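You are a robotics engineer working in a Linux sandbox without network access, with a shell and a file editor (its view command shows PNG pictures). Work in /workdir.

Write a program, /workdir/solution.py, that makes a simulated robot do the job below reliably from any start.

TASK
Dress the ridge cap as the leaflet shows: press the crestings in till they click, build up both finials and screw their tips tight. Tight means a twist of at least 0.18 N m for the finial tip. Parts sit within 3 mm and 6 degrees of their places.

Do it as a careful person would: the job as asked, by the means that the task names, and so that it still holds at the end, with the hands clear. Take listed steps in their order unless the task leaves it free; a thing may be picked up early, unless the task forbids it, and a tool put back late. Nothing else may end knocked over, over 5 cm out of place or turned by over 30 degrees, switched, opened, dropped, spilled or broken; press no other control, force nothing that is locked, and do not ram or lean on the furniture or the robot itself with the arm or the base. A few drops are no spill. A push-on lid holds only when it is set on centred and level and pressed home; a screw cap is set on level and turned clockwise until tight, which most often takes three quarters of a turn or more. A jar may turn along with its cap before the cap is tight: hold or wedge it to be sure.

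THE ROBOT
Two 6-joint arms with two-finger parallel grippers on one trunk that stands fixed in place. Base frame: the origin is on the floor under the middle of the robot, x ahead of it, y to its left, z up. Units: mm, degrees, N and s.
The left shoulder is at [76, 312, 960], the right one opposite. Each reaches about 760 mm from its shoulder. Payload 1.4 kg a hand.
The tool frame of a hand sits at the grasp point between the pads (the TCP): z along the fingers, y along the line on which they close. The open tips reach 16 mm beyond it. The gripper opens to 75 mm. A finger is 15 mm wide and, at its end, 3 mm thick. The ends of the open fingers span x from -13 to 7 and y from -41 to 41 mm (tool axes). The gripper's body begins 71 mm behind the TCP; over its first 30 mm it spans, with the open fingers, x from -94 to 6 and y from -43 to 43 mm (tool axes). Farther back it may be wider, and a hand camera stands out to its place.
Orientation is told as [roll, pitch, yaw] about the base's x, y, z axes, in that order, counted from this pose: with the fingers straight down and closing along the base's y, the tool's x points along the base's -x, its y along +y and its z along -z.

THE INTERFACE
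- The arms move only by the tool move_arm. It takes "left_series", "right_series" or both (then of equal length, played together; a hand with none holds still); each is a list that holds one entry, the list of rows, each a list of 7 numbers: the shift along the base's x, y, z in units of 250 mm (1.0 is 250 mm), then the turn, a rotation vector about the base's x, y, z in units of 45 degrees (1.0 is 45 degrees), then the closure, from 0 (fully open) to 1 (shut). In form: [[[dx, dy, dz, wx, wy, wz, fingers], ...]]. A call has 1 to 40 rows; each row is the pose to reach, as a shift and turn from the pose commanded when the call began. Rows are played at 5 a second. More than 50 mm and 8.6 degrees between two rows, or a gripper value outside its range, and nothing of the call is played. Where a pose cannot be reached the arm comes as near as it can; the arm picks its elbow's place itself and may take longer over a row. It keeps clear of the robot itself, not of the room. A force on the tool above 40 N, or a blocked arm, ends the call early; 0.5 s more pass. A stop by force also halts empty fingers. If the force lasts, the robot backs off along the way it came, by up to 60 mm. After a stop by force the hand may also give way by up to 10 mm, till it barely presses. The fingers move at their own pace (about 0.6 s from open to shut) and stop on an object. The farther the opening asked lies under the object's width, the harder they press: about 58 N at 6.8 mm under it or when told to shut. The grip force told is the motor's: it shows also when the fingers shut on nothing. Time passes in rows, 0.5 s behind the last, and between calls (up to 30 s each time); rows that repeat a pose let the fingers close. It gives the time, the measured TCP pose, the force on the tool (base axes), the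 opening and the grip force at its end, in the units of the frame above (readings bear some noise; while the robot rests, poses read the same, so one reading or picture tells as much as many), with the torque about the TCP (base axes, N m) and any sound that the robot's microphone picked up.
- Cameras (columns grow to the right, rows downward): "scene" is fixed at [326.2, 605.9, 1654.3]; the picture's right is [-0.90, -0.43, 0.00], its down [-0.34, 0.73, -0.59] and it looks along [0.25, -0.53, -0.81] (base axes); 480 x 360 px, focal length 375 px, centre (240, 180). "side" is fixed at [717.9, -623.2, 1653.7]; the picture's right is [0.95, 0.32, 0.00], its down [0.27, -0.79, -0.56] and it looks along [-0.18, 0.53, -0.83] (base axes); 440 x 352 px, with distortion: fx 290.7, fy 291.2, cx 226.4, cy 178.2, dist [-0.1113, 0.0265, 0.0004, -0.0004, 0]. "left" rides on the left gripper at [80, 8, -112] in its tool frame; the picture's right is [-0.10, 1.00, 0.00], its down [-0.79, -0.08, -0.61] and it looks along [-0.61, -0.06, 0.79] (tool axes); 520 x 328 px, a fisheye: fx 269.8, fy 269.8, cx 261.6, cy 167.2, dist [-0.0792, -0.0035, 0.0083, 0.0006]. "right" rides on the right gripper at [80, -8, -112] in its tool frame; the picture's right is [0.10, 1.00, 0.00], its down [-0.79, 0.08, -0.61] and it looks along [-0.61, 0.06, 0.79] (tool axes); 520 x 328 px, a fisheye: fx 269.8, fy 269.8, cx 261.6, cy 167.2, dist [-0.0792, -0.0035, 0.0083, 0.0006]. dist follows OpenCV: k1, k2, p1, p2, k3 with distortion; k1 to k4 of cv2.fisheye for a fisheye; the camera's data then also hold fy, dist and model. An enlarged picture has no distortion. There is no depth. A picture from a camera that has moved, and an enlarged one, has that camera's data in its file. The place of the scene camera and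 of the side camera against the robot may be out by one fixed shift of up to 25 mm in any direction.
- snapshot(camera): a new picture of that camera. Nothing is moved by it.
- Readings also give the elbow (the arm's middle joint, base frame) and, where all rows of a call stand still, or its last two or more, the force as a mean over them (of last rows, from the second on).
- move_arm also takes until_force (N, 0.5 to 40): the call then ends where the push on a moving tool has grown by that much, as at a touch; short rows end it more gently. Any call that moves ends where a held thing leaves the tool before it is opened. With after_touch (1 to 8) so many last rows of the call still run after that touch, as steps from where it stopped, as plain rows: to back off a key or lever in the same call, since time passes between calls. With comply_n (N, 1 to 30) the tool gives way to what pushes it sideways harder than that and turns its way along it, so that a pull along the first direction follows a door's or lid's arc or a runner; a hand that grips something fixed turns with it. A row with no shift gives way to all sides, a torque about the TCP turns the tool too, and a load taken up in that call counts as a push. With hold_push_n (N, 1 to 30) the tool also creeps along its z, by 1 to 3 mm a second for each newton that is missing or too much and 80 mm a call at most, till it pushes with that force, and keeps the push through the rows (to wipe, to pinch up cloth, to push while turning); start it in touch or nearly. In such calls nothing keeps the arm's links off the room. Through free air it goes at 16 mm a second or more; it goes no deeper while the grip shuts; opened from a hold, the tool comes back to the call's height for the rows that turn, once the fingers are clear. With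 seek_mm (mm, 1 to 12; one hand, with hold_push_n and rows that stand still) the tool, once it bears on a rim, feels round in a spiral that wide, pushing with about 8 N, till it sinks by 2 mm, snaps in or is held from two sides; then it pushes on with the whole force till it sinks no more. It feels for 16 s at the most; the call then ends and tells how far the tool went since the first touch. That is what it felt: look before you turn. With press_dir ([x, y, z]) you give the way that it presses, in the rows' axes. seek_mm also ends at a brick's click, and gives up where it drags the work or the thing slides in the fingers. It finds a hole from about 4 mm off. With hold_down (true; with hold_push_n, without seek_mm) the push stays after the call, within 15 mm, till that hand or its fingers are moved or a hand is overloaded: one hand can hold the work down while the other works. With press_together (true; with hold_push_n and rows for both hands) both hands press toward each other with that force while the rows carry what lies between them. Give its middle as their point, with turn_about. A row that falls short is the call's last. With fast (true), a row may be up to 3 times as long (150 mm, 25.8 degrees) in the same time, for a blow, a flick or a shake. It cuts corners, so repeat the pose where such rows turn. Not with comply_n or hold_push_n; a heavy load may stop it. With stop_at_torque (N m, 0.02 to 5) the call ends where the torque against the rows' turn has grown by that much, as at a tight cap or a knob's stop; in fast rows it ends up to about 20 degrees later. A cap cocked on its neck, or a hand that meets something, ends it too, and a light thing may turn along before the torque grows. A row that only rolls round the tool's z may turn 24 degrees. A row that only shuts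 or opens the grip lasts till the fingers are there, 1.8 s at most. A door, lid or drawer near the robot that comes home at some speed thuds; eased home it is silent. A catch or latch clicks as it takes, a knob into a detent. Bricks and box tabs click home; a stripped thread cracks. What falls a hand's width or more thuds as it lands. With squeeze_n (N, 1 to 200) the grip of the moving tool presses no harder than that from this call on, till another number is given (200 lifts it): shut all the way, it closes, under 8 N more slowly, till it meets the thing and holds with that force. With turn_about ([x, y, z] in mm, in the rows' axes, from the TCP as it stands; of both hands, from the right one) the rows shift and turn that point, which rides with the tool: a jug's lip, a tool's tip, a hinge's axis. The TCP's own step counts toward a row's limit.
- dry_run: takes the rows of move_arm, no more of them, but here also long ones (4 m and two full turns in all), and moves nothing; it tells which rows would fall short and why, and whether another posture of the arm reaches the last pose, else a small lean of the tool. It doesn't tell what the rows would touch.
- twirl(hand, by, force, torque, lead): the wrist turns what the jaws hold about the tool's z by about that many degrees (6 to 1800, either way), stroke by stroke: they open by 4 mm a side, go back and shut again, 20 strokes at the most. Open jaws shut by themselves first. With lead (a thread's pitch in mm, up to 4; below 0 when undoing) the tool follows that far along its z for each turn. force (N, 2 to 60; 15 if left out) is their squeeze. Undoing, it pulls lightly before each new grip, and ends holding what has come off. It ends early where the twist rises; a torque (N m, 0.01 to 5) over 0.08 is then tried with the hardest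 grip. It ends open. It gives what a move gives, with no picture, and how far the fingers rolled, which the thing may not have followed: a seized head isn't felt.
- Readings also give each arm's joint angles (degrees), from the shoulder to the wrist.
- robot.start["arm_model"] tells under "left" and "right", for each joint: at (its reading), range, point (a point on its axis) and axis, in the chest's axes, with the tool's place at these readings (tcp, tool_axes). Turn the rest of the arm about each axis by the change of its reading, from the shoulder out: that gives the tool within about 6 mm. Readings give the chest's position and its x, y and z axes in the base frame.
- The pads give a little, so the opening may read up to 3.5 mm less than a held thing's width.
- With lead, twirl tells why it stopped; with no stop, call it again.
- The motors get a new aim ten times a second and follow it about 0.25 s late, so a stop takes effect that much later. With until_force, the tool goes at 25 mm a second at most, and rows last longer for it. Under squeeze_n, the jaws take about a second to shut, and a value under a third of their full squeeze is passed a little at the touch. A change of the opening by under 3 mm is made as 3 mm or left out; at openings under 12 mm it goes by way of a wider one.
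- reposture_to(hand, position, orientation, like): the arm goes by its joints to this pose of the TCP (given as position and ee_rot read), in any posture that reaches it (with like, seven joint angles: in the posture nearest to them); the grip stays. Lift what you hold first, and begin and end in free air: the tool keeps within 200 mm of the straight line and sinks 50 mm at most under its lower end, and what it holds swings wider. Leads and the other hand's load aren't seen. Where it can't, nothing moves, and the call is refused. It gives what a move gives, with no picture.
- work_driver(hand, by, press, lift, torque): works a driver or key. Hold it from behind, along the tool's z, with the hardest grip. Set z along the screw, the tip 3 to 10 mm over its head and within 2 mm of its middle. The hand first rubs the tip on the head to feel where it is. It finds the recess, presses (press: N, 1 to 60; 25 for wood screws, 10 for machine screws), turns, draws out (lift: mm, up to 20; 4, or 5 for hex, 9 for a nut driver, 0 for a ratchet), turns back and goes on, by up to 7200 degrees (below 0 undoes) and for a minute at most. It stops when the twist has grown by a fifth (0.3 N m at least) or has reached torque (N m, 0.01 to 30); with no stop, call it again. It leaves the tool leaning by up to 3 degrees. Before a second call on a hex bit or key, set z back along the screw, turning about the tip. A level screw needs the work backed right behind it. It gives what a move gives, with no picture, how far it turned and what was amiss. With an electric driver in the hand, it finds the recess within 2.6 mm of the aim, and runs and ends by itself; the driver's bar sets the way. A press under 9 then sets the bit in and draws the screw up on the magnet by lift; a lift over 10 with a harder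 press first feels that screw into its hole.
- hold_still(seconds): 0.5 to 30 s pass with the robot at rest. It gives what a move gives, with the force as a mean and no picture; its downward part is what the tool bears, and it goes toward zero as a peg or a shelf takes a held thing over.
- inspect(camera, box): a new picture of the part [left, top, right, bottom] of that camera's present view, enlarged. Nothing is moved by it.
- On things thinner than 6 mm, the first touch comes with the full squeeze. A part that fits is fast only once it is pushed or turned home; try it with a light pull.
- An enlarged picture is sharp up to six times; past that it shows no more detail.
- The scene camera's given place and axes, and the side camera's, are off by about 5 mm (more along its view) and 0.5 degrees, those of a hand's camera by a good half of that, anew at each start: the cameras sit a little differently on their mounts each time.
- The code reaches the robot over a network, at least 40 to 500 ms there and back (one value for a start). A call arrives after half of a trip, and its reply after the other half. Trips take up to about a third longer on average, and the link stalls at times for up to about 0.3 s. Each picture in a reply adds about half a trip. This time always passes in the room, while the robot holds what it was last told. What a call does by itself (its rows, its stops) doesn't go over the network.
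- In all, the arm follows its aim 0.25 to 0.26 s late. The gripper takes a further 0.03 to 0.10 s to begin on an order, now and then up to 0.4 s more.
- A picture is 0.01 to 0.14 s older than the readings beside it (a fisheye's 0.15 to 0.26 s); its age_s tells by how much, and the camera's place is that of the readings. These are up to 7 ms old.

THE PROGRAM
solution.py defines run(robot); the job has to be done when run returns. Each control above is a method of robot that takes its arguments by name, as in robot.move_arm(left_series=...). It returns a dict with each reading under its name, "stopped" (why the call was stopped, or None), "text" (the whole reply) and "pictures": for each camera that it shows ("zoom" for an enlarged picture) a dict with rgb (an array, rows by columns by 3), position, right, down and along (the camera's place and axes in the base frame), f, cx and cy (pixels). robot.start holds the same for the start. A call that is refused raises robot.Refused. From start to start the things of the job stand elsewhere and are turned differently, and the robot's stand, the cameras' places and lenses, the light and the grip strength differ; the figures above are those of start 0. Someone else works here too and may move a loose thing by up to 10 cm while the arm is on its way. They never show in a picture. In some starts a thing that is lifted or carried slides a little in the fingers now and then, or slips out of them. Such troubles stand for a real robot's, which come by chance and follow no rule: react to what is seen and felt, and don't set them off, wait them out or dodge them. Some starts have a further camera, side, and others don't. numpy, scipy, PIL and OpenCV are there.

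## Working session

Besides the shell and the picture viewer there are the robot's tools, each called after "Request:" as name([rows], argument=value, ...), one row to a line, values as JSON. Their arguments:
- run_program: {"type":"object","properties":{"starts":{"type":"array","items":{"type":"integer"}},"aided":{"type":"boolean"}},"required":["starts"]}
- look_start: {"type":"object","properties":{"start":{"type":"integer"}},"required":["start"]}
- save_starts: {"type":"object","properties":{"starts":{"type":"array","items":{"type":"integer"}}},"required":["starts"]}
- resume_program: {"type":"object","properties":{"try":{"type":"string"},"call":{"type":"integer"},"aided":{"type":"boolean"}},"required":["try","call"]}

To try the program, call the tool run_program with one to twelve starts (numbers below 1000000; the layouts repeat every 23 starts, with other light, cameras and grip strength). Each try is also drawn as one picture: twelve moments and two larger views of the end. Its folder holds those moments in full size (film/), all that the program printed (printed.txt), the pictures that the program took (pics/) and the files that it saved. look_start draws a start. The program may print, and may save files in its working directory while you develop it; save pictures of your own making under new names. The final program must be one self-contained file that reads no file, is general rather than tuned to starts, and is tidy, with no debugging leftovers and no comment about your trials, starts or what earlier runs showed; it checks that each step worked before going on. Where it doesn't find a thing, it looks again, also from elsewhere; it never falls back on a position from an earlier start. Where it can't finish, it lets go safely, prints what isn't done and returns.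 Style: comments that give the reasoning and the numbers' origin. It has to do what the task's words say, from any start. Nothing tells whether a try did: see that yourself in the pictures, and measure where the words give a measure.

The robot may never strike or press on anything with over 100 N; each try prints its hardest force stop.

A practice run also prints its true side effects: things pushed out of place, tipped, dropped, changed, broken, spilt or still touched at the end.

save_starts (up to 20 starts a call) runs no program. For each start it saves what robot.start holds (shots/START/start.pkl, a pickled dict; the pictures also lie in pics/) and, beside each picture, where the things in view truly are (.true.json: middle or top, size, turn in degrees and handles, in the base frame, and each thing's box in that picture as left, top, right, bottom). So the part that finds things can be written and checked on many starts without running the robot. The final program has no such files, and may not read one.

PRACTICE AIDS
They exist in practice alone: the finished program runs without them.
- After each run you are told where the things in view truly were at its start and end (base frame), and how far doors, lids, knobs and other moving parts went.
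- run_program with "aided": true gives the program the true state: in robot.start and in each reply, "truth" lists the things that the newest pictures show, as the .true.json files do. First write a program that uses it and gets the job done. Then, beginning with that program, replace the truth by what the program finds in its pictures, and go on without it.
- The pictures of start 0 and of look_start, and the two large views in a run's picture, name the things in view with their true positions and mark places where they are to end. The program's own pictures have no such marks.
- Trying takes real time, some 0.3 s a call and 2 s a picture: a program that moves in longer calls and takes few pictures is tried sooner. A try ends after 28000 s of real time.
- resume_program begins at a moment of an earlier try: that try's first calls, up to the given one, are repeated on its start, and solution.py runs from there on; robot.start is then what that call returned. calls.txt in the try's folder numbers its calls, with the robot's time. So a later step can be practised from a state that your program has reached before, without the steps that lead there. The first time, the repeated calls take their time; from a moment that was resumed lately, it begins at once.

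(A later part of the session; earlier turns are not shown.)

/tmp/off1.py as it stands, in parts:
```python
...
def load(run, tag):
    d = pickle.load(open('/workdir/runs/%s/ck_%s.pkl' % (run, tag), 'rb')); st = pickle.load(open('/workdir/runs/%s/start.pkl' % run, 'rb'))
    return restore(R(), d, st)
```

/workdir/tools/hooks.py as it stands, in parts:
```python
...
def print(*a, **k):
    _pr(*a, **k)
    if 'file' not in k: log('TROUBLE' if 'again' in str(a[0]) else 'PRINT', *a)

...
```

Request:
run_program(starts=[207,208,209,210,211,212,213,214,215,216,217,218], aided=true)

```text
start 207: the program ran to its end; ended at 1745 s after 1283 calls; force stops 0; side effects: none; picture: runs/069_start207/film.png
truly, at the start (base frame, mm): end hood middle [773.0, 346.0, 767.0], turned 68.0 degrees; weather washer middle [454.0, 254.0, 744.0], turned 76.0 degrees; finial pedestal middle [571.0, 234.0, 758.0], turned 84.0 degrees; finial globe middle [560.0, 321.0, 762.0], turned 56.0 degrees; finial collar middle [453.0, 318.0, 746.0], turned 77.0 degrees; end hood middle [676.0, -370.0, 767.0], turned -94.0 degrees; weather washer middle [650.0, -468.0, 744.0], turned -98.0 degrees; finial pedestal middle [459.0, -441.0, 758.0], turned -117.0 degrees; finial globe middle [574.0, -339.0, 762.0], turned -76.0 degrees; finial collar middle [494.0, -323.0, 746.0], turned -77.0 degrees; lily cresting middle [527.0, 68.0, 793.0], turned -97.0 degrees; clover cresting middle [518.0, -4.0, 783.0], turned -97.0 degrees; ring cresting middle [536.0, 139.0, 774.0], turned -97.0 degrees; finial tip middle [538.0, 441.0, 779.0], turned -117.0 degrees; lily cresting middle [514.0, -238.0, 793.0], turned -99.0 degrees; clover cresting middle [537.0, -96.0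, 783.0], turned -99.0 degrees
truly, at the end (base frame, mm): end hood middle [670.0, 143.0, 775.0], turned 90.0 degrees; weather washer middle [670.0, 128.0, 806.0], turned 65.0 degrees; finial pedestal middle [671.0, 127.0, 828.0], turned 76.0 degrees; finial globe middle [669.0, 127.0, 868.0], turned 40.0 degrees; finial collar middle [670.0, 127.0, 896.0], turned -43.0 degrees; end hood middle [671.0, -244.0, 775.0], turned -89.0 degrees; weather washer middle [671.0, -228.0, 806.0], turned -78.0 degrees; finial pedestal middle [671.0, -229.0, 828.0], turned -84.0 degrees; finial globe middle [670.0, -229.0, 868.0], turned -52.0 degrees; finial collar middle [671.0, -230.0, 896.0], turned -28.0 degrees; lily cresting middle [670.0, -26.0, 825.0], turned -89.0 degrees; clover cresting middle [670.0, 24.0, 816.0], turned -89.0 degrees; ring cresting middle [670.0, 74.0, 806.0], turned -90.0 degrees; finial tip middle [670.0, 127.0, 941.0], turned -156.0 degrees; lily cresting middle [670.0, -76.0, 825.0], turned -90.0 degrees; clover cresting middle [670.0, -126.0, 816.0], turned -90.0 degrees
The ridge cap is dressed and both tips are tight.

start 208: the program ran to its end; ended at 1725 s after 1315 calls; force stops 0; side effects: none; picture: runs/069_start208/film.png
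truly, at the start (base frame, mm): end hood middle [737.0, 316.0, 767.0], turned 76.0 degrees; weather washer middle [450.0, 264.0, 744.0], turned 91.0 degrees; finial pedestal middle [573.0, 277.0, 758.0], turned 98.0 degrees; finial globe middle [581.0, 378.0, 762.0], turned 124.0 degrees; finial collar middle [500.0, 339.0, 746.0], turned 74.0 degrees; end hood middle [685.0, -429.0, 767.0], turned -64.0 degrees; weather washer middle [550.0, -427.0, 744.0], turned -87.0 degrees; finial pedestal middle [478.0, -451.0, 758.0], turned -119.0 degrees; finial globe middle [558.0, -327.0, 762.0], turned -85.0 degrees; finial collar middle [436.0, -308.0, 746.0], turned -92.0 degrees; lily cresting middle [548.0, 81.0, 793.0], turned -99.0 degrees; clover cresting middle [536.0, 10.0, 783.0], turned -99.0 degrees; ring cresting middle [559.0, 152.0, 774.0], turned -99.0 degrees; finial tip middle [612.0, 449.0, 779.0], turned -66.0 degrees; lily cresting middle [558.0, -231.0, 793.0], turned -70.0 degrees; clover cresting middle [509.0, -96.0, 783.0], turned -70.0 degrees
truly, at the end (base frame, mm): end hood middle [669.0, 143.0, 775.0], turned 89.0 degrees; weather washer middle [668.0, 127.0, 806.0], turned 83.0 degrees; finial pedestal middle [670.0, 128.0, 828.0], turned 78.0 degrees; finial globe middle [668.0, 128.0, 868.0], turned 93.0 degrees; finial collar middle [669.0, 127.0, 896.0], turned 151.0 degrees; end hood middle [671.0, -244.0, 775.0], turned -88.0 degrees; weather washer middle [671.0, -228.0, 806.0], turned -88.0 degrees; finial pedestal middle [671.0, -228.0, 828.0], turned -91.0 degrees; finial globe middle [670.0, -229.0, 868.0], turned -51.0 degrees; finial collar middle [670.0, -229.0, 896.0], turned -2.0 degrees; lily cresting middle [670.0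, -26.0, 825.0], turned -90.0 degrees; clover cresting middle [670.0, 24.0, 816.0], turned -90.0 degrees; ring cresting middle [669.0, 74.0, 806.0], turned -89.0 degrees; finial tip middle [669.0, 127.0, 941.0], turned -111.0 degrees; lily cresting middle [670.0, -76.0, 825.0], turned -89.0 degrees; clover cresting middle [670.0, -126.0, 816.0], turned -90.0 degrees
The ridge cap is dressed and both tips are tight.

start 209: the program ran to its end; ended at 1805 s after 1337 calls; force stops 0; side effects: none; picture: runs/069_start209/film.png
truly, at the start (base frame, mm): end hood middle [765.0, 297.0, 767.0], turned 54.0 degrees; weather washer middle [451.0, 246.0, 744.0], turned 113.0 degrees; finial pedestal middle [561.0, 126.0, 758.0], turned 119.0 degrees; finial globe middle [551.0, 353.0, 762.0], turned 84.0 degrees; finial collar middle [547.0, 289.0, 746.0], turned 82.0 degrees; end hood middle [749.0, -373.0, 767.0], turned -84.0 degrees; weather washer middle [611.0, -492.0, 744.0], turned -118.0 degrees; finial pedestal middle [504.0, -464.0, 758.0], turned -99.0 degrees; finial globe middle [552.0, -339.0, 762.0], turned -103.0 degrees; finial collar middle [459.0, -333.0, 746.0], turned -73.0 degrees; lily cresting middle [477.0, 85.0, 793.0], turned -87.0 degrees; clover cresting middle [480.0, 13.0, 783.0], turned -87.0 degrees; ring cresting middle [473.0, 157.0, 774.0], turned -87.0 degrees; finial tip middle [486.0, 364.0, 779.0], turned -66.0 degrees; lily cresting middle [494.0, -249.0, 793.0], turned -101.0 degrees; clover cresting middle [522.0, -108.0, 783.0], turned -101.0 degrees
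truly, at the end (base frame, mm): end hood middle [672.0, 143.0, 775.0], turned 88.0 degrees; weather washer middle [671.0, 127.0, 806.0], turned 109.0 degrees; finial pedestal middle [670.0, 128.0, 828.0], turned 108.0 degrees; finial globe middle [670.0, 127.0, 868.0], turned 17.0 degrees; finial collar middle [671.0, 126.0, 896.0], turned 79.0 degrees; end hood middle [670.0, -243.0, 775.0], turned -90.0 degrees; weather washer middle [670.0, -228.0, 806.0], turned -57.0 degrees; finial pedestal middle [670.0, -228.0, 828.0], turned -67.0 degrees; finial globe middle [668.0, -229.0, 868.0], turned -65.0 degrees; finial collar middle [669.0, -229.0, 896.0], turned -180.0 degrees; lily cresting middle [670.0, -26.0, 825.0], turned -91.0 degrees; clover cresting middle [670.0, 24.0, 816.0], turned -91.0 degrees; ring cresting middle [670.0, 74.0, 806.0], turned -90.0 degrees; finial tip middle [671.0, 127.0, 941.0], turned -100.0 degrees; lily cresting middle [670.0, -76.0, 825.0], turned -90.0 degrees; clover cresting middle [670.0, -126.0, 816.0], turned -90.0 degrees
The ridge cap is dressed and both tips are tight.

start 210: the program ran to its end; ended at 2107 s after 1372 calls; force stops 0; side effects: none; picture: runs/069_start210/film.png
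truly, at the start (base frame, mm): end hood middle [737.0, 342.0, 767.0], turned 80.0 degrees; weather washer middle [461.0, 220.0, 744.0], turned 59.0 degrees; finial pedestal middle [554.0, 237.0, 758.0], turned 75.0 degrees; finial globe middle [553.0, 310.0, 762.0], turned 92.0 degrees; finial collar middle [476.0, 289.0, 746.0], turned 75.0 degrees; end hood middle [741.0, -367.0, 767.0], turned -87.0 degrees; weather washer middle [545.0, -469.0, 744.0], turned -85.0 degrees; finial pedestal middle [462.0, -432.0, 758.0], turned -73.0 degrees; finial globe middle [562.0, -301.0, 762.0], turned -99.0 degrees; finial collar middle [549.0, -373.0, 746.0], turned -101.0 degrees; lily cresting middle [495.0, 66.0, 793.0], turned -108.0 degrees; clover cresting middle [472.0, -2.0, 783.0], turned -108.0 degrees; ring cresting middle [517.0, 134.0, 774.0], turned -108.0 degrees; finial tip middle [565.0, 456.0, 779.0], turned -96.0 degrees; lily cresting middle [479.0, -242.0, 793.0], turned -96.0 degrees; clover cresting middle [493.0, -99.0, 783.0], turned -96.0 degrees
truly, at the end (base frame, mm): end hood middle [671.0, 143.0, 775.0], turned 90.0 degrees; weather washer middle [670.0, 127.0, 806.0], turned 78.0 degrees; finial pedestal middle [671.0, 127.0, 828.0], turned 66.0 degrees; finial globe middle [670.0, 128.0, 868.0], turned 90.0 degrees; finial collar middle [670.0, 127.0, 896.0], turned -140.0 degrees; end hood middle [671.0, -244.0, 775.0], turned -90.0 degrees; weather washer middle [671.0, -228.0, 806.0], turned -72.0 degrees; finial pedestal middle [671.0, -229.0, 828.0], turned -43.0 degrees; finial globe middle [671.0, -228.0, 868.0], turned -88.0 degrees; finial collar middle [671.0, -229.0, 896.0], turned -75.0 degrees; lily cresting middle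 [670.0, -26.0, 825.0], turned -90.0 degrees; clover cresting middle [670.0, 24.0, 816.0], turned -90.0 degrees; ring cresting middle [670.0, 74.0, 806.0], turned -89.0 degrees; finial tip middle [670.0, 127.0, 941.0], turned -137.0 degrees; lily cresting middle [670.0, -76.0, 825.0], turned -90.0 degrees; clover cresting middle [670.0, -126.0, 816.0], turned -90.0 degrees
Trying again: the washer isn't where it was.
The ridge cap is dressed and both tips are tight.

start 211: the program ran to its end; ended at 2089 s after 1416 calls; force stops 0; side effects: none; picture: runs/069_start211/film.png
truly, at the start (base frame, mm): end hood middle [792.0, 262.0, 767.0], turned 76.0 degrees; weather washer middle [474.0, 231.0, 744.0], turned 71.0 degrees; finial pedestal middle [576.0, 282.0, 758.0], turned 81.0 degrees; finial globe middle [639.0, 364.0, 762.0], turned 103.0 degrees; finial collar middle [459.0, 306.0, 746.0], turned 58.0 degrees; end hood middle [811.0, -459.0, 767.0], turned -58.0 degrees; weather washer middle [555.0, -495.0, 744.0], turned -68.0 degrees; finial pedestal middle [460.0, -403.0, 758.0], turned -82.0 degrees; finial globe middle [635.0, -377.0, 762.0], turned -66.0 degrees; finial collar middle [509.0, -331.0, 746.0], turned -54.0 degrees; lily cresting middle [479.0, 89.0, 793.0], turned -70.0 degrees; clover cresting middle [504.0, 22.0, 783.0], turned -70.0 degrees; ring cresting middle [455.0, 157.0, 774.0], turned -70.0 degrees; finial tip middle [560.0, 399.0, 779.0], turned -99.0 degrees; lily cresting middle [504.0, -229.0, 793.0], turned -80.0 degrees; clover cresting middle [478.0, -87.0, 783.0], turned -80.0 degrees
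truly, at the end (base frame, mm): end hood middle [671.0, 143.0, 775.0], turned 89.0 degrees; weather washer middle [671.0, 127.0, 806.0], turned 40.0 degrees; finial pedestal middle [671.0, 127.0, 828.0], turned 48.0 degrees; finial globe middle [670.0, 129.0, 868.0], turned 53.0 degrees; finial collar middle [670.0, 127.0, 896.0], turned 86.0 degrees; end hood middle [671.0, -243.0, 775.0], turned -89.0 degrees; weather washer middle [670.0, -228.0, 806.0], turned -49.0 degrees; finial pedestal middle [670.0, -228.0, 828.0], turned -61.0 degrees; finial globe middle [670.0, -228.0, 868.0], turned -57.0 degrees; finial collar middle [670.0, -229.0, 896.0], turned -29.0 degrees; lily cresting middle [670.0, -26.0, 825.0], turned -90.0 degrees; clover cresting middle [670.0, 24.0, 816.0], turned -90.0 degrees; ring cresting middle [670.0, 74.0, 806.0], turned -90.0 degrees; finial tip middle [670.0, 127.0, 941.0], turned -134.0 degrees; lily cresting middle [670.0, -76.0, 825.0], turned -90.0 degrees; clover cresting middle [670.0, -126.0, 816.0], turned -90.0 degrees
Trying again: the hood isn't where it was.
The ridge cap is dressed and both tips are tight.

start 212: the program ran to its end; ended at 2325 s after 1364 calls; force stops 0; side effects: none; picture: runs/069_start212/film.png
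truly, at the start (base frame, mm): end hood middle [683.0, 263.0, 767.0], turned 93.0 degrees; weather washer middle [479.0, 234.0, 744.0], turned 88.0 degrees; finial pedestal middle [559.0, 289.0, 758.0], turned 71.0 degrees; finial globe middle [584.0, 368.0, 762.0], turned 89.0 degrees; finial collar middle [449.0, 294.0, 746.0], turned 90.0 degrees; end hood middle [695.0, -417.0, 767.0], turned -95.0 degrees; weather washer middle [454.0, -474.0, 744.0], turned -98.0 degrees; finial pedestal middle [503.0, -408.0, 758.0], turned -110.0 degrees; finial globe middle [554.0, -319.0, 762.0], turned -89.0 degrees; finial collar middle [445.0, -329.0, 746.0], turned -96.0 degrees; lily cresting middle [515.0, 79.0, 793.0], turned -109.0 degrees; clover cresting middle [492.0, 10.0, 783.0], turned -109.0 degrees; ring cresting middle [538.0, 147.0, 774.0], turned -109.0 degrees; finial tip middle [437.0, 400.0, 779.0], turned -92.0 degrees; lily cresting middle [457.0, -245.0, 793.0], turned -92.0 degrees; clover cresting middle [461.0, -101.0, 783.0], turned -92.0 degrees
truly, at the end (base frame, mm): end hood middle [668.0, 143.0, 775.0], turned 91.0 degrees; weather washer middle [670.0, 128.0, 806.0], turned 90.0 degrees; finial pedestal middle [670.0, 128.0, 828.0], turned 51.0 degrees; finial globe middle [668.0, 127.0, 868.0], turned 61.0 degrees; finial collar middle [669.0, 127.0, 896.0], turned 140.0 degrees; end hood middle [672.0, -244.0, 775.0], turned -89.0 degrees; weather washer middle [672.0, -228.0, 806.0], turned -75.0 degrees; finial pedestal middle [672.0, -228.0, 828.0], turned -88.0 degrees; finial globe middle [671.0, -229.0, 868.0], turned -30.0 degrees; finial collar middle [671.0, -229.0, 896.0], turned -49.0 degrees; lily cresting middle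 [670.0, -25.0, 825.0], turned -90.0 degrees; clover cresting middle [670.0, 25.0, 816.0], turned -90.0 degrees; ring cresting middle [670.0, 75.0, 806.0], turned -90.0 degrees; finial tip middle [669.0, 128.0, 941.0], turned -123.0 degrees; lily cresting middle [670.0, -75.0, 825.0], turned -90.0 degrees; clover cresting middle [670.0, -125.0, 816.0], turned -90.0 degrees
Trying again: the lily won't go in.
The ridge cap is dressed and both tips are tight.

start 213: the program ran to its end; ended at 2099 s after 1474 calls; force stops 0; side effects: none; picture: runs/069_start213/film.png
truly, at the start (base frame, mm): end hood middle [773.0, 342.0, 767.0], turned 60.0 degrees; weather washer middle [604.0, 322.0, 744.0], turned 106.0 degrees; finial pedestal middle [591.0, 224.0, 758.0], turned 90.0 degrees; finial globe middle [627.0, 390.0, 762.0], turned 97.0 degrees; finial collar middle [486.0, 279.0, 746.0], turned 87.0 degrees; end hood middle [745.0, -371.0, 767.0], turned -98.0 degrees; weather washer middle [621.0, -406.0, 744.0], turned -112.0 degrees; finial pedestal middle [480.0, -432.0, 758.0], turned -61.0 degrees; finial globe middle [552.0, -291.0, 762.0], turned -75.0 degrees; finial collar middle [558.0, -360.0, 746.0], turned -68.0 degrees; lily cresting middle [510.0, 83.0, 793.0], turned -82.0 degrees; clover cresting middle [520.0, 12.0, 783.0], turned -82.0 degrees; ring cresting middle [501.0, 155.0, 774.0], turned -82.0 degrees; finial tip middle [548.0, 445.0, 779.0], turned -114.0 degrees; lily cresting middle [466.0, -219.0, 793.0], turned -85.0 degrees; clover cresting middle [453.0, -75.0, 783.0], turned -85.0 degrees
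truly, at the end (base frame, mm): end hood middle [671.0, 143.0, 775.0], turned 90.0 degrees; weather washer middle [671.0, 127.0, 806.0], turned 98.0 degrees; finial pedestal middle [671.0, 127.0, 828.0], turned 82.0 degrees; finial globe middle [670.0, 128.0, 868.0], turned 66.0 degrees; finial collar middle [669.0, 127.0, 896.0], turned 103.0 degrees; end hood middle [671.0, -244.0, 775.0], turned -89.0 degrees; weather washer middle [670.0, -229.0, 806.0], turned -72.0 degrees; finial pedestal middle [671.0, -229.0, 828.0], turned -43.0 degrees; finial globe middle [671.0, -228.0, 868.0], turned -63.0 degrees; finial collar middle [670.0, -229.0, 896.0], turned 84.0 degrees; lily cresting middle [670.0, -26.0, 825.0], turned -90.0 degrees; clover cresting middle [670.0, 24.0, 816.0], turned -90.0 degrees; ring cresting middle [670.0, 74.0, 806.0], turned -90.0 degrees; finial tip middle [670.0, 127.0, 941.0], turned -158.0 degrees; lily cresting middle [670.0, -76.0, 825.0], turned -90.0 degrees; clover cresting middle [670.0, -126.0, 816.0], turned -90.0 degrees
Trying again: the pedestal isn't where it was.
The ridge cap is dressed and both tips are tight.

start 214: the program ran to its end; ended at 1892 s after 1279 calls; force stops 0; side effects: none; picture: runs/069_start214/film.png
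truly, at the start (base frame, mm): end hood middle [758.0, 357.0, 767.0], turned 107.0 degrees; weather washer middle [477.0, 251.0, 744.0], turned 68.0 degrees; finial pedestal middle [564.0, 263.0, 758.0], turned 67.0 degrees; finial globe middle [640.0, 278.0, 762.0], turned 74.0 degrees; finial collar middle [501.0, 348.0, 746.0], turned 66.0 degrees; end hood middle [681.0, -483.0, 767.0], turned -98.0 degrees; weather washer middle [537.0, -438.0, 744.0], turned -95.0 degrees; finial pedestal middle [468.0, -448.0, 758.0], turned -91.0 degrees; finial globe middle [630.0, -383.0, 762.0], turned -87.0 degrees; finial collar middle [578.0, -253.0, 746.0], turned -90.0 degrees; lily cresting middle [471.0, 70.0, 793.0], turned -80.0 degrees; clover cresting middle [483.0, -1.0, 783.0], turned -80.0 degrees; ring cresting middle [459.0, 141.0, 774.0], turned -80.0 degrees; finial tip middle [603.0, 425.0, 779.0], turned -103.0 degrees; lily cresting middle [512.0, -233.0, 793.0], turned -93.0 degrees; clover cresting middle [520.0, -89.0, 783.0], turned -93.0 degrees
truly, at the end (base frame, mm): end hood middle [672.0, 143.0, 775.0], turned 90.0 degrees; weather washer middle [671.0, 128.0, 806.0], turned 75.0 degrees; finial pedestal middle [672.0, 127.0, 828.0], turned 46.0 degrees; finial globe middle [670.0, 128.0, 868.0], turned 56.0 degrees; finial collar middle [670.0, 127.0, 896.0], turned 107.0 degrees; end hood middle [670.0, -244.0, 775.0], turned -89.0 degrees; weather washer middle [670.0, -228.0, 806.0], turned -52.0 degrees; finial pedestal middle [670.0, -229.0, 828.0], turned -58.0 degrees; finial globe middle [669.0, -229.0, 868.0], turned -79.0 degrees; finial collar middle [669.0, -230.0, 896.0], turned -51.0 degrees; lily cresting middle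 [670.0, -26.0, 825.0], turned -90.0 degrees; clover cresting middle [670.0, 24.0, 816.0], turned -90.0 degrees; ring cresting middle [671.0, 74.0, 806.0], turned -90.0 degrees; finial tip middle [671.0, 127.0, 941.0], turned -137.0 degrees; lily cresting middle [670.0, -76.0, 825.0], turned -91.0 degrees; clover cresting middle [670.0, -126.0, 816.0], turned -90.0 degrees
The ridge cap is dressed and both tips are tight.

start 215: the program ran to its end; ended at 1979 s after 1287 calls; force stops 0; side effects: none; picture: runs/069_start215/film.png
truly, at the start (base frame, mm): end hood middle [779.0, 318.0, 767.0], turned 105.0 degrees; weather washer middle [572.0, 230.0, 744.0], turned 119.0 degrees; finial pedestal middle [663.0, 269.0, 758.0], turned 98.0 degrees; finial globe middle [568.0, 382.0, 762.0], turned 112.0 degrees; finial collar middle [473.0, 279.0, 746.0], turned 108.0 degrees; end hood middle [753.0, -444.0, 767.0], turned -86.0 degrees; weather washer middle [561.0, -408.0, 744.0], turned -124.0 degrees; finial pedestal middle [471.0, -407.0, 758.0], turned -86.0 degrees; finial globe middle [539.0, -312.0, 762.0], turned -112.0 degrees; finial collar middle [460.0, -335.0, 746.0], turned -70.0 degrees; lily cresting middle [516.0, 82.0, 793.0], turned -113.0 degrees; clover cresting middle [488.0, 15.0, 783.0], turned -113.0 degrees; ring cresting middle [544.0, 148.0, 774.0], turned -113.0 degrees; finial tip middle [544.0, 303.0, 779.0], turned -125.0 degrees; lily cresting middle [463.0, -192.0, 793.0], turned -123.0 degrees; clover cresting middle [540.0, -70.0, 783.0], turned -123.0 degrees
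truly, at the end (base frame, mm): end hood middle [669.0, 143.0, 775.0], turned 90.0 degrees; weather washer middle [669.0, 128.0, 806.0], turned 118.0 degrees; finial pedestal middle [670.0, 128.0, 828.0], turned 76.0 degrees; finial globe middle [670.0, 128.0, 868.0], turned 81.0 degrees; finial collar middle [669.0, 128.0, 896.0], turned 97.0 degrees; end hood middle [671.0, -243.0, 775.0], turned -89.0 degrees; weather washer middle [670.0, -228.0, 806.0], turned -104.0 degrees; finial pedestal middle [671.0, -228.0, 828.0], turned -59.0 degrees; finial globe middle [670.0, -228.0, 868.0], turned -102.0 degrees; finial collar middle [670.0, -229.0, 896.0], turned -43.0 degrees; lily cresting middle [670.0, -26.0, 825.0], turned -90.0 degrees; clover cresting middle [670.0, 24.0, 816.0], turned -90.0 degrees; ring cresting middle [670.0, 74.0, 806.0], turned -89.0 degrees; finial tip middle [670.0, 127.0, 941.0], turned -154.0 degrees; lily cresting middle [670.0, -76.0, 825.0], turned -91.0 degrees; clover cresting middle [670.0, -126.0, 816.0], turned -90.0 degrees
The ridge cap is dressed and both tips are tight.

start 216: the program ran to its end; ended at 1760 s after 1307 calls; force stops 0; side effects: none; picture: runs/069_start216/film.png
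truly, at the start (base frame, mm): end hood middle [718.0, 359.0, 767.0], turned 87.0 degrees; weather washer middle [468.0, 210.0, 744.0], turned 58.0 degrees; finial pedestal middle [551.0, 127.0, 758.0], turned 101.0 degrees; finial globe middle [570.0, 368.0, 762.0], turned 111.0 degrees; finial collar middle [527.0, 241.0, 746.0], turned 83.0 degrees; end hood middle [799.0, -425.0, 767.0], turned -110.0 degrees; weather washer middle [618.0, -515.0, 744.0], turned -121.0 degrees; finial pedestal middle [459.0, -445.0, 758.0], turned -93.0 degrees; finial globe middle [558.0, -332.0, 762.0], turned -123.0 degrees; finial collar middle [585.0, -400.0, 746.0], turned -86.0 degrees; lily cresting middle [474.0, 64.0, 793.0], turned -94.0 degrees; clover cresting middle [470.0, -8.0, 783.0], turned -94.0 degrees; ring cresting middle [479.0, 136.0, 774.0], turned -94.0 degrees; finial tip middle [458.0, 376.0, 779.0], turned -88.0 degrees; lily cresting middle [471.0, -228.0, 793.0], turned -115.0 degrees; clover cresting middle [533.0, -98.0, 783.0], turned -115.0 degrees
truly, at the end (base frame, mm): end hood middle [671.0, 143.0, 775.0], turned 90.0 degrees; weather washer middle [670.0, 128.0, 806.0], turned 98.0 degrees; finial pedestal middle [671.0, 128.0, 828.0], turned 100.0 degrees; finial globe middle [669.0, 127.0, 868.0], turned 101.0 degrees; finial collar middle [670.0, 127.0, 896.0], turned -78.0 degrees; end hood middle [671.0, -243.0, 775.0], turned -89.0 degrees; weather washer middle [671.0, -228.0, 806.0], turned -109.0 degrees; finial pedestal middle [671.0, -228.0, 828.0], turned -60.0 degrees; finial globe middle [670.0, -230.0, 868.0], turned -87.0 degrees; finial collar middle [670.0, -230.0, 896.0], turned 1.0 degrees; lily cresting middle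 [670.0, -26.0, 825.0], turned -90.0 degrees; clover cresting middle [670.0, 24.0, 816.0], turned -89.0 degrees; ring cresting middle [670.0, 74.0, 806.0], turned -89.0 degrees; finial tip middle [670.0, 127.0, 941.0], turned -120.0 degrees; lily cresting middle [670.0, -76.0, 825.0], turned -90.0 degrees; clover cresting middle [670.0, -126.0, 816.0], turned -90.0 degrees
The ridge cap is dressed and both tips are tight.

start 217: the program ran to its end; ended at 1818 s after 1240 calls; force stops 0; side effects: none; picture: runs/069_start217/film.png
truly, at the start (base frame, mm): end hood middle [691.0, 341.0, 767.0], turned 102.0 degrees; weather washer middle [561.0, 283.0, 744.0], turned 85.0 degrees; finial pedestal middle [549.0, 197.0, 758.0], turned 94.0 degrees; finial globe middle [701.0, 249.0, 762.0], turned 94.0 degrees; finial collar middle [574.0, 345.0, 746.0], turned 93.0 degrees; end hood middle [676.0, -413.0, 767.0], turned -119.0 degrees; weather washer middle [589.0, -522.0, 744.0], turned -114.0 degrees; finial pedestal middle [455.0, -407.0, 758.0], turned -67.0 degrees; finial globe middle [531.0, -325.0, 762.0], turned -101.0 degrees; finial collar middle [450.0, -263.0, 746.0], turned -72.0 degrees; lily cresting middle [458.0, 60.0, 793.0], turned -93.0 degrees; clover cresting middle [454.0, -12.0, 783.0], turned -93.0 degrees; ring cresting middle [463.0, 132.0, 774.0], turned -93.0 degrees; finial tip middle [445.0, 396.0, 779.0], turned -127.0 degrees; lily cresting middle [543.0, -247.0, 793.0], turned -86.0 degrees; clover cresting middle [533.0, -104.0, 783.0], turned -86.0 degrees
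truly, at the end (base frame, mm): end hood middle [672.0, 143.0, 775.0], turned 90.0 degrees; weather washer middle [672.0, 128.0, 806.0], turned 73.0 degrees; finial pedestal middle [672.0, 127.0, 828.0], turned 84.0 degrees; finial globe middle [671.0, 128.0, 868.0], turned 98.0 degrees; finial collar middle [670.0, 126.0, 896.0], turned 98.0 degrees; end hood middle [670.0, -244.0, 775.0], turned -90.0 degrees; weather washer middle [668.0, -228.0, 806.0], turned -79.0 degrees; finial pedestal middle [668.0, -228.0, 828.0], turned -37.0 degrees; finial globe middle [668.0, -228.0, 868.0], turned -121.0 degrees; finial collar middle [668.0, -229.0, 896.0], turned -47.0 degrees; lily cresting middle [670.0, -26.0, 825.0], turned -91.0 degrees; clover cresting middle [670.0, 24.0, 816.0], turned -90.0 degrees; ring cresting middle [671.0, 74.0, 806.0], turned -89.0 degrees; finial tip middle [671.0, 127.0, 941.0], turned -163.0 degrees; lily cresting middle [670.0, -76.0, 825.0], turned -91.0 degrees; clover cresting middle [670.0, -126.0, 816.0], turned -90.0 degrees
The ridge cap is dressed and both tips are tight.

start 218: the program ran to its end; ended at 1908 s after 1279 calls; force stops 0; side effects: none; picture: runs/069_start218/film.png
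truly, at the start (base frame, mm): end hood middle [764.0, 357.0, 767.0], turned 88.0 degrees; weather washer middle [494.0, 244.0, 744.0], turned 117.0 degrees; finial pedestal middle [629.0, 275.0, 758.0], turned 68.0 degrees; finial globe middle [630.0, 381.0, 762.0], turned 77.0 degrees; finial collar middle [529.0, 359.0, 746.0], turned 112.0 degrees; end hood middle [696.0, -440.0, 767.0], turned -104.0 degrees; weather washer middle [588.0, -407.0, 744.0], turned -129.0 degrees; finial pedestal middle [491.0, -464.0, 758.0], turned -105.0 degrees; finial globe middle [660.0, -345.0, 762.0], turned -91.0 degrees; finial collar middle [543.0, -327.0, 746.0], turned -123.0 degrees; lily cresting middle [480.0, 78.0, 793.0], turned -98.0 degrees; clover cresting middle [470.0, 7.0, 783.0], turned -98.0 degrees; ring cresting middle [490.0, 149.0, 774.0], turned -98.0 degrees; finial tip middle [536.0, 302.0, 779.0], turned -69.0 degrees; lily cresting middle [514.0, -231.0, 793.0], turned -70.0 degrees; clover cresting middle [464.0, -95.0, 783.0], turned -70.0 degrees
truly, at the end (base frame, mm): end hood middle [670.0, 143.0, 775.0], turned 90.0 degrees; weather washer middle [670.0, 128.0, 806.0], turned 114.0 degrees; finial pedestal middle [670.0, 127.0, 828.0], turned 16.0 degrees; finial globe middle [670.0, 128.0, 868.0], turned 49.0 degrees; finial collar middle [670.0, 127.0, 896.0], turned 95.0 degrees; end hood middle [670.0, -243.0, 775.0], turned -89.0 degrees; weather washer middle [670.0, -228.0, 806.0], turned 161.0 degrees; finial pedestal middle [670.0, -228.0, 828.0], turned -76.0 degrees; finial globe middle [669.0, -229.0, 868.0], turned -50.0 degrees; finial collar middle [669.0, -229.0, 896.0], turned -97.0 degrees; lily cresting middle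 [670.0, -25.0, 825.0], turned -90.0 degrees; clover cresting middle [670.0, 25.0, 816.0], turned -89.0 degrees; ring cresting middle [671.0, 75.0, 806.0], turned -89.0 degrees; finial tip middle [671.0, 128.0, 941.0], turned -96.0 degrees; lily cresting middle [670.0, -75.0, 825.0], turned -90.0 degrees; clover cresting middle [670.0, -125.0, 816.0], turned -90.0 degrees
Trying again: the hood isn't where it was.
The ridge cap is dressed and both tips are tight.
```

```bash
cd /workdir; W=175 ./E 069_start212 "LINED lily|ENTER lily|PRESS lily|TROUBLE|TAKEN lily|INHAND lily|FITTED lily" 20; cat runs/069_*/log.txt | grep "TIGHTEN True" | awk '{print $5}' | sort -n | tr '\n' ' '; echo; cat runs/069_*/log.txt | grep "SCREWED" | awk '{print $5}' | sort -n | tr '\n' ' '; python3 - <<'EOF'
import pickle,glob,collections
c=collections.Counter()
for f in sorted(glob.glob('/workdir/runs/069_*/moves.pkl')):
    M=pickle.load(open(f,'rb')); k=0
    for a,b in zip(M,M[1:]):
        if a['by']=='press': k+=1
        if a['held'] and not b['held'] and a['held'] in ('lily','clover','ring'): c[k]+=1; k=0
print(sorted(c.items()))
EOF
```

```text
== runs/069_start212
[85 254s] INHAND lily [-2.94 -1.58 0.32] [-2.11 3.09 0.85] q 0.70 w 20.5 [515, 79, 830] yaw -108 tilt 3 z [782, 878] err [-5.42 2.4 -1.02]
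[85 254s] TAKEN lily w 20.5 in-hand off [-2.94 0.69 -1.43] [-1.39 3.09 0.87] [515, 79, 830] yaw -108 tilt 3 z [782, 878] err [-5.42 2.4 -1.02]
[95 272s] LINED lily off [-0.25 -0.35 20.34] [ 0.29 -0.09 0.08] F [1.6, -0.4, -0.4] w 20.5 J3 55 [670, -25, 845] yaw -90 tilt 3 z [797, 892] err [-4.77 5.62 -2.42]
[96 275s] ENTER lily off [ 0.95 -0.53 5.66] [-0.16 -0.06 -0.09] F [-0.2, -0.3, 1.2] w 20.5 J3 57 [671, -26, 831] yaw -91 tilt 2 z [783, 878] err [-5.87 7.84 -3.09]
[98 281s] PRESS lily off [-0.38 -0.74 0.14] [-0.08 0.01 -0.12] F [-5.2, -1.1, 5.8] w 20.5 J3 57 [671, -25, 825] yaw -91 tilt 1 z [778, 873] err [-5.59 5.56 -2.62]
[106 296s] FITTED lily 1 [-0. -0.04 0.34 0.02 -0.02 -0.04] proof 0.48 [670, -25, 825] yaw -91 tilt 0 z [778, 873] err [-5.23 5.8 -2.4 ]
[124 325s] TAKEN lily w 20.7 in-hand off [ 0.19 0.27 -0.49] [-0.66 -0.32 -0.02] [459, -245, 842] yaw -92 tilt 1 z [794, 890] err [-0.94 1.85 -0.62]
[146 364s] LINED lily off [ 0.63 -0.77 20.59] [ 0.55 -0.43 0.3 ] F [-0.2, 1.1, -0.5] w 20.7 J3 60 [671, -75, 845] yaw -90 tilt 0 z [797, 892] err [-3.69 6.26 -2.08]
[166 397s] LINED lily off [-0.64 0.14 18.03] [ 0.82 -0. 0.05] F [0.7, 0.6, 0.5] w 20.7 J3 62 [670, -76, 842] yaw -90 tilt 0 z [795, 890] err [-3.43 6.2 -1.64]
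[189 431s] LINED lily off [-0.61 0.46 18.46] [ 0.77 -0.26 0.1 ] F [-0.3, -0.2, -0.1] w 20.7 J3 63 [670, -76, 843] yaw -90 tilt 0 z [795, 890] err [-3.67 6.02 -2.21]
[203 457s] LINED lily off [-0.64 -0.99 20.14] [-0.05 -0.23 0.11] F [-0.4, -0.7, 0.7] w 20.7 J3 64 [671, -76, 844] yaw -90 tilt 1 z [797, 892] err [-3.7 6.13 -1.53]
[214 476s] LINED lily off [ 0.7 -0.33 19.38] [ 0.49 -0.28 0.48] F [-1.6, -0.9, -0.6] w 20.7 J3 64 [670, -74, 844] yaw -90 tilt 1 z [797, 891] err [-3. 5.4 -2.29]
[217 482s] TROUBLE Trying again: the lily won't go in.
[237 516s] LINED lily off [-0.64 0.28 19.04] [ 0.8 -0. -0.1] F [0.9, -0.3, -0.5] w 20.7 J3 62 [670, -76, 843] yaw -90 tilt 0 z [796, 891] err [-3.42 6.31 -1.63]
[238 520s] ENTER lily off [1.52 0.69 4.17] [ 0.04 -0.13 0.12] F [0.4, 0.1, 0.6] w 20.7 J3 65 [671, -75, 829] yaw -90 tilt 0 z [782, 876] err [-5.31 7.38 -2.5 ]
[242 530s] PRESS lily off [ 0.96 0.55 -1.97] [-0.65 -0.36 0.34] F [-1.2, -0.5, 3.2] w 20.7 J3 67 [671, -75, 825] yaw -90 tilt 0 z [778, 873] err [-5.55 6.68 -4.64]
[251 545s] FITTED lily -1 [-0.05 -0.06 0.39 0.03 0.03 -0.01] proof 0.50 [670, -75, 825] yaw -90 tilt 0 z [778, 873] err [-3.68 5.82 -2.25]
0.37 0.44 0.44 0.44 0.45 0.46 0.48 0.49 0.49 0.49 0.5 0.51 0.51 0.52 0.53 0.53 0.53 0.54 0.55 0.55 0.57 0.58 0.59 0.65 
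-0.8 -0.3 -0.2 -0.1 -0.1 -0.1 -0.1 -0.1 -0.1 -0.1 -0.0 -0.0 0.1 0.1 0.1 0.3 0.3 0.3 0.4 0.4 0.4 0.5 0.6 1.2 [(0, 3), (1, 49), (2, 17), (4, 3)]
```

```bash
cd /workdir; ls; cat build.sh; wc -l src/*.py; diff -r src /tmp/src_bak11 && echo same
```

```text
E
F
L
__pycache__
build.sh
pics
runs
shots
solution.py
src
start0
tools
v
#!/bin/sh
# usage: build.sh [dev files...]
cd /workdir
if [ $# -gt 0 ]; then (echo "import os; os.environ['OMP_NUM_THREADS']=os.environ['OPENBLAS_NUM_THREADS']='1'"; cat src/*.py tools/hooks.py "$@") > solution.py; else cat src/*.py > solution.py; fi
python3 -m py_compile solution.py
    19 src/00_head.py
   174 src/10_geometry.py
   118 src/20_shapes.py
   137 src/30_pictures.py
    87 src/40_belief.py
   276 src/50_arm.py
   220 src/60_eyes.py
    80 src/65_room.py
   320 src/70_survey.py
   263 src/75_plans.py
   518 src/80_skills.py
    14 src/90_job.py
  2226 total
same
```

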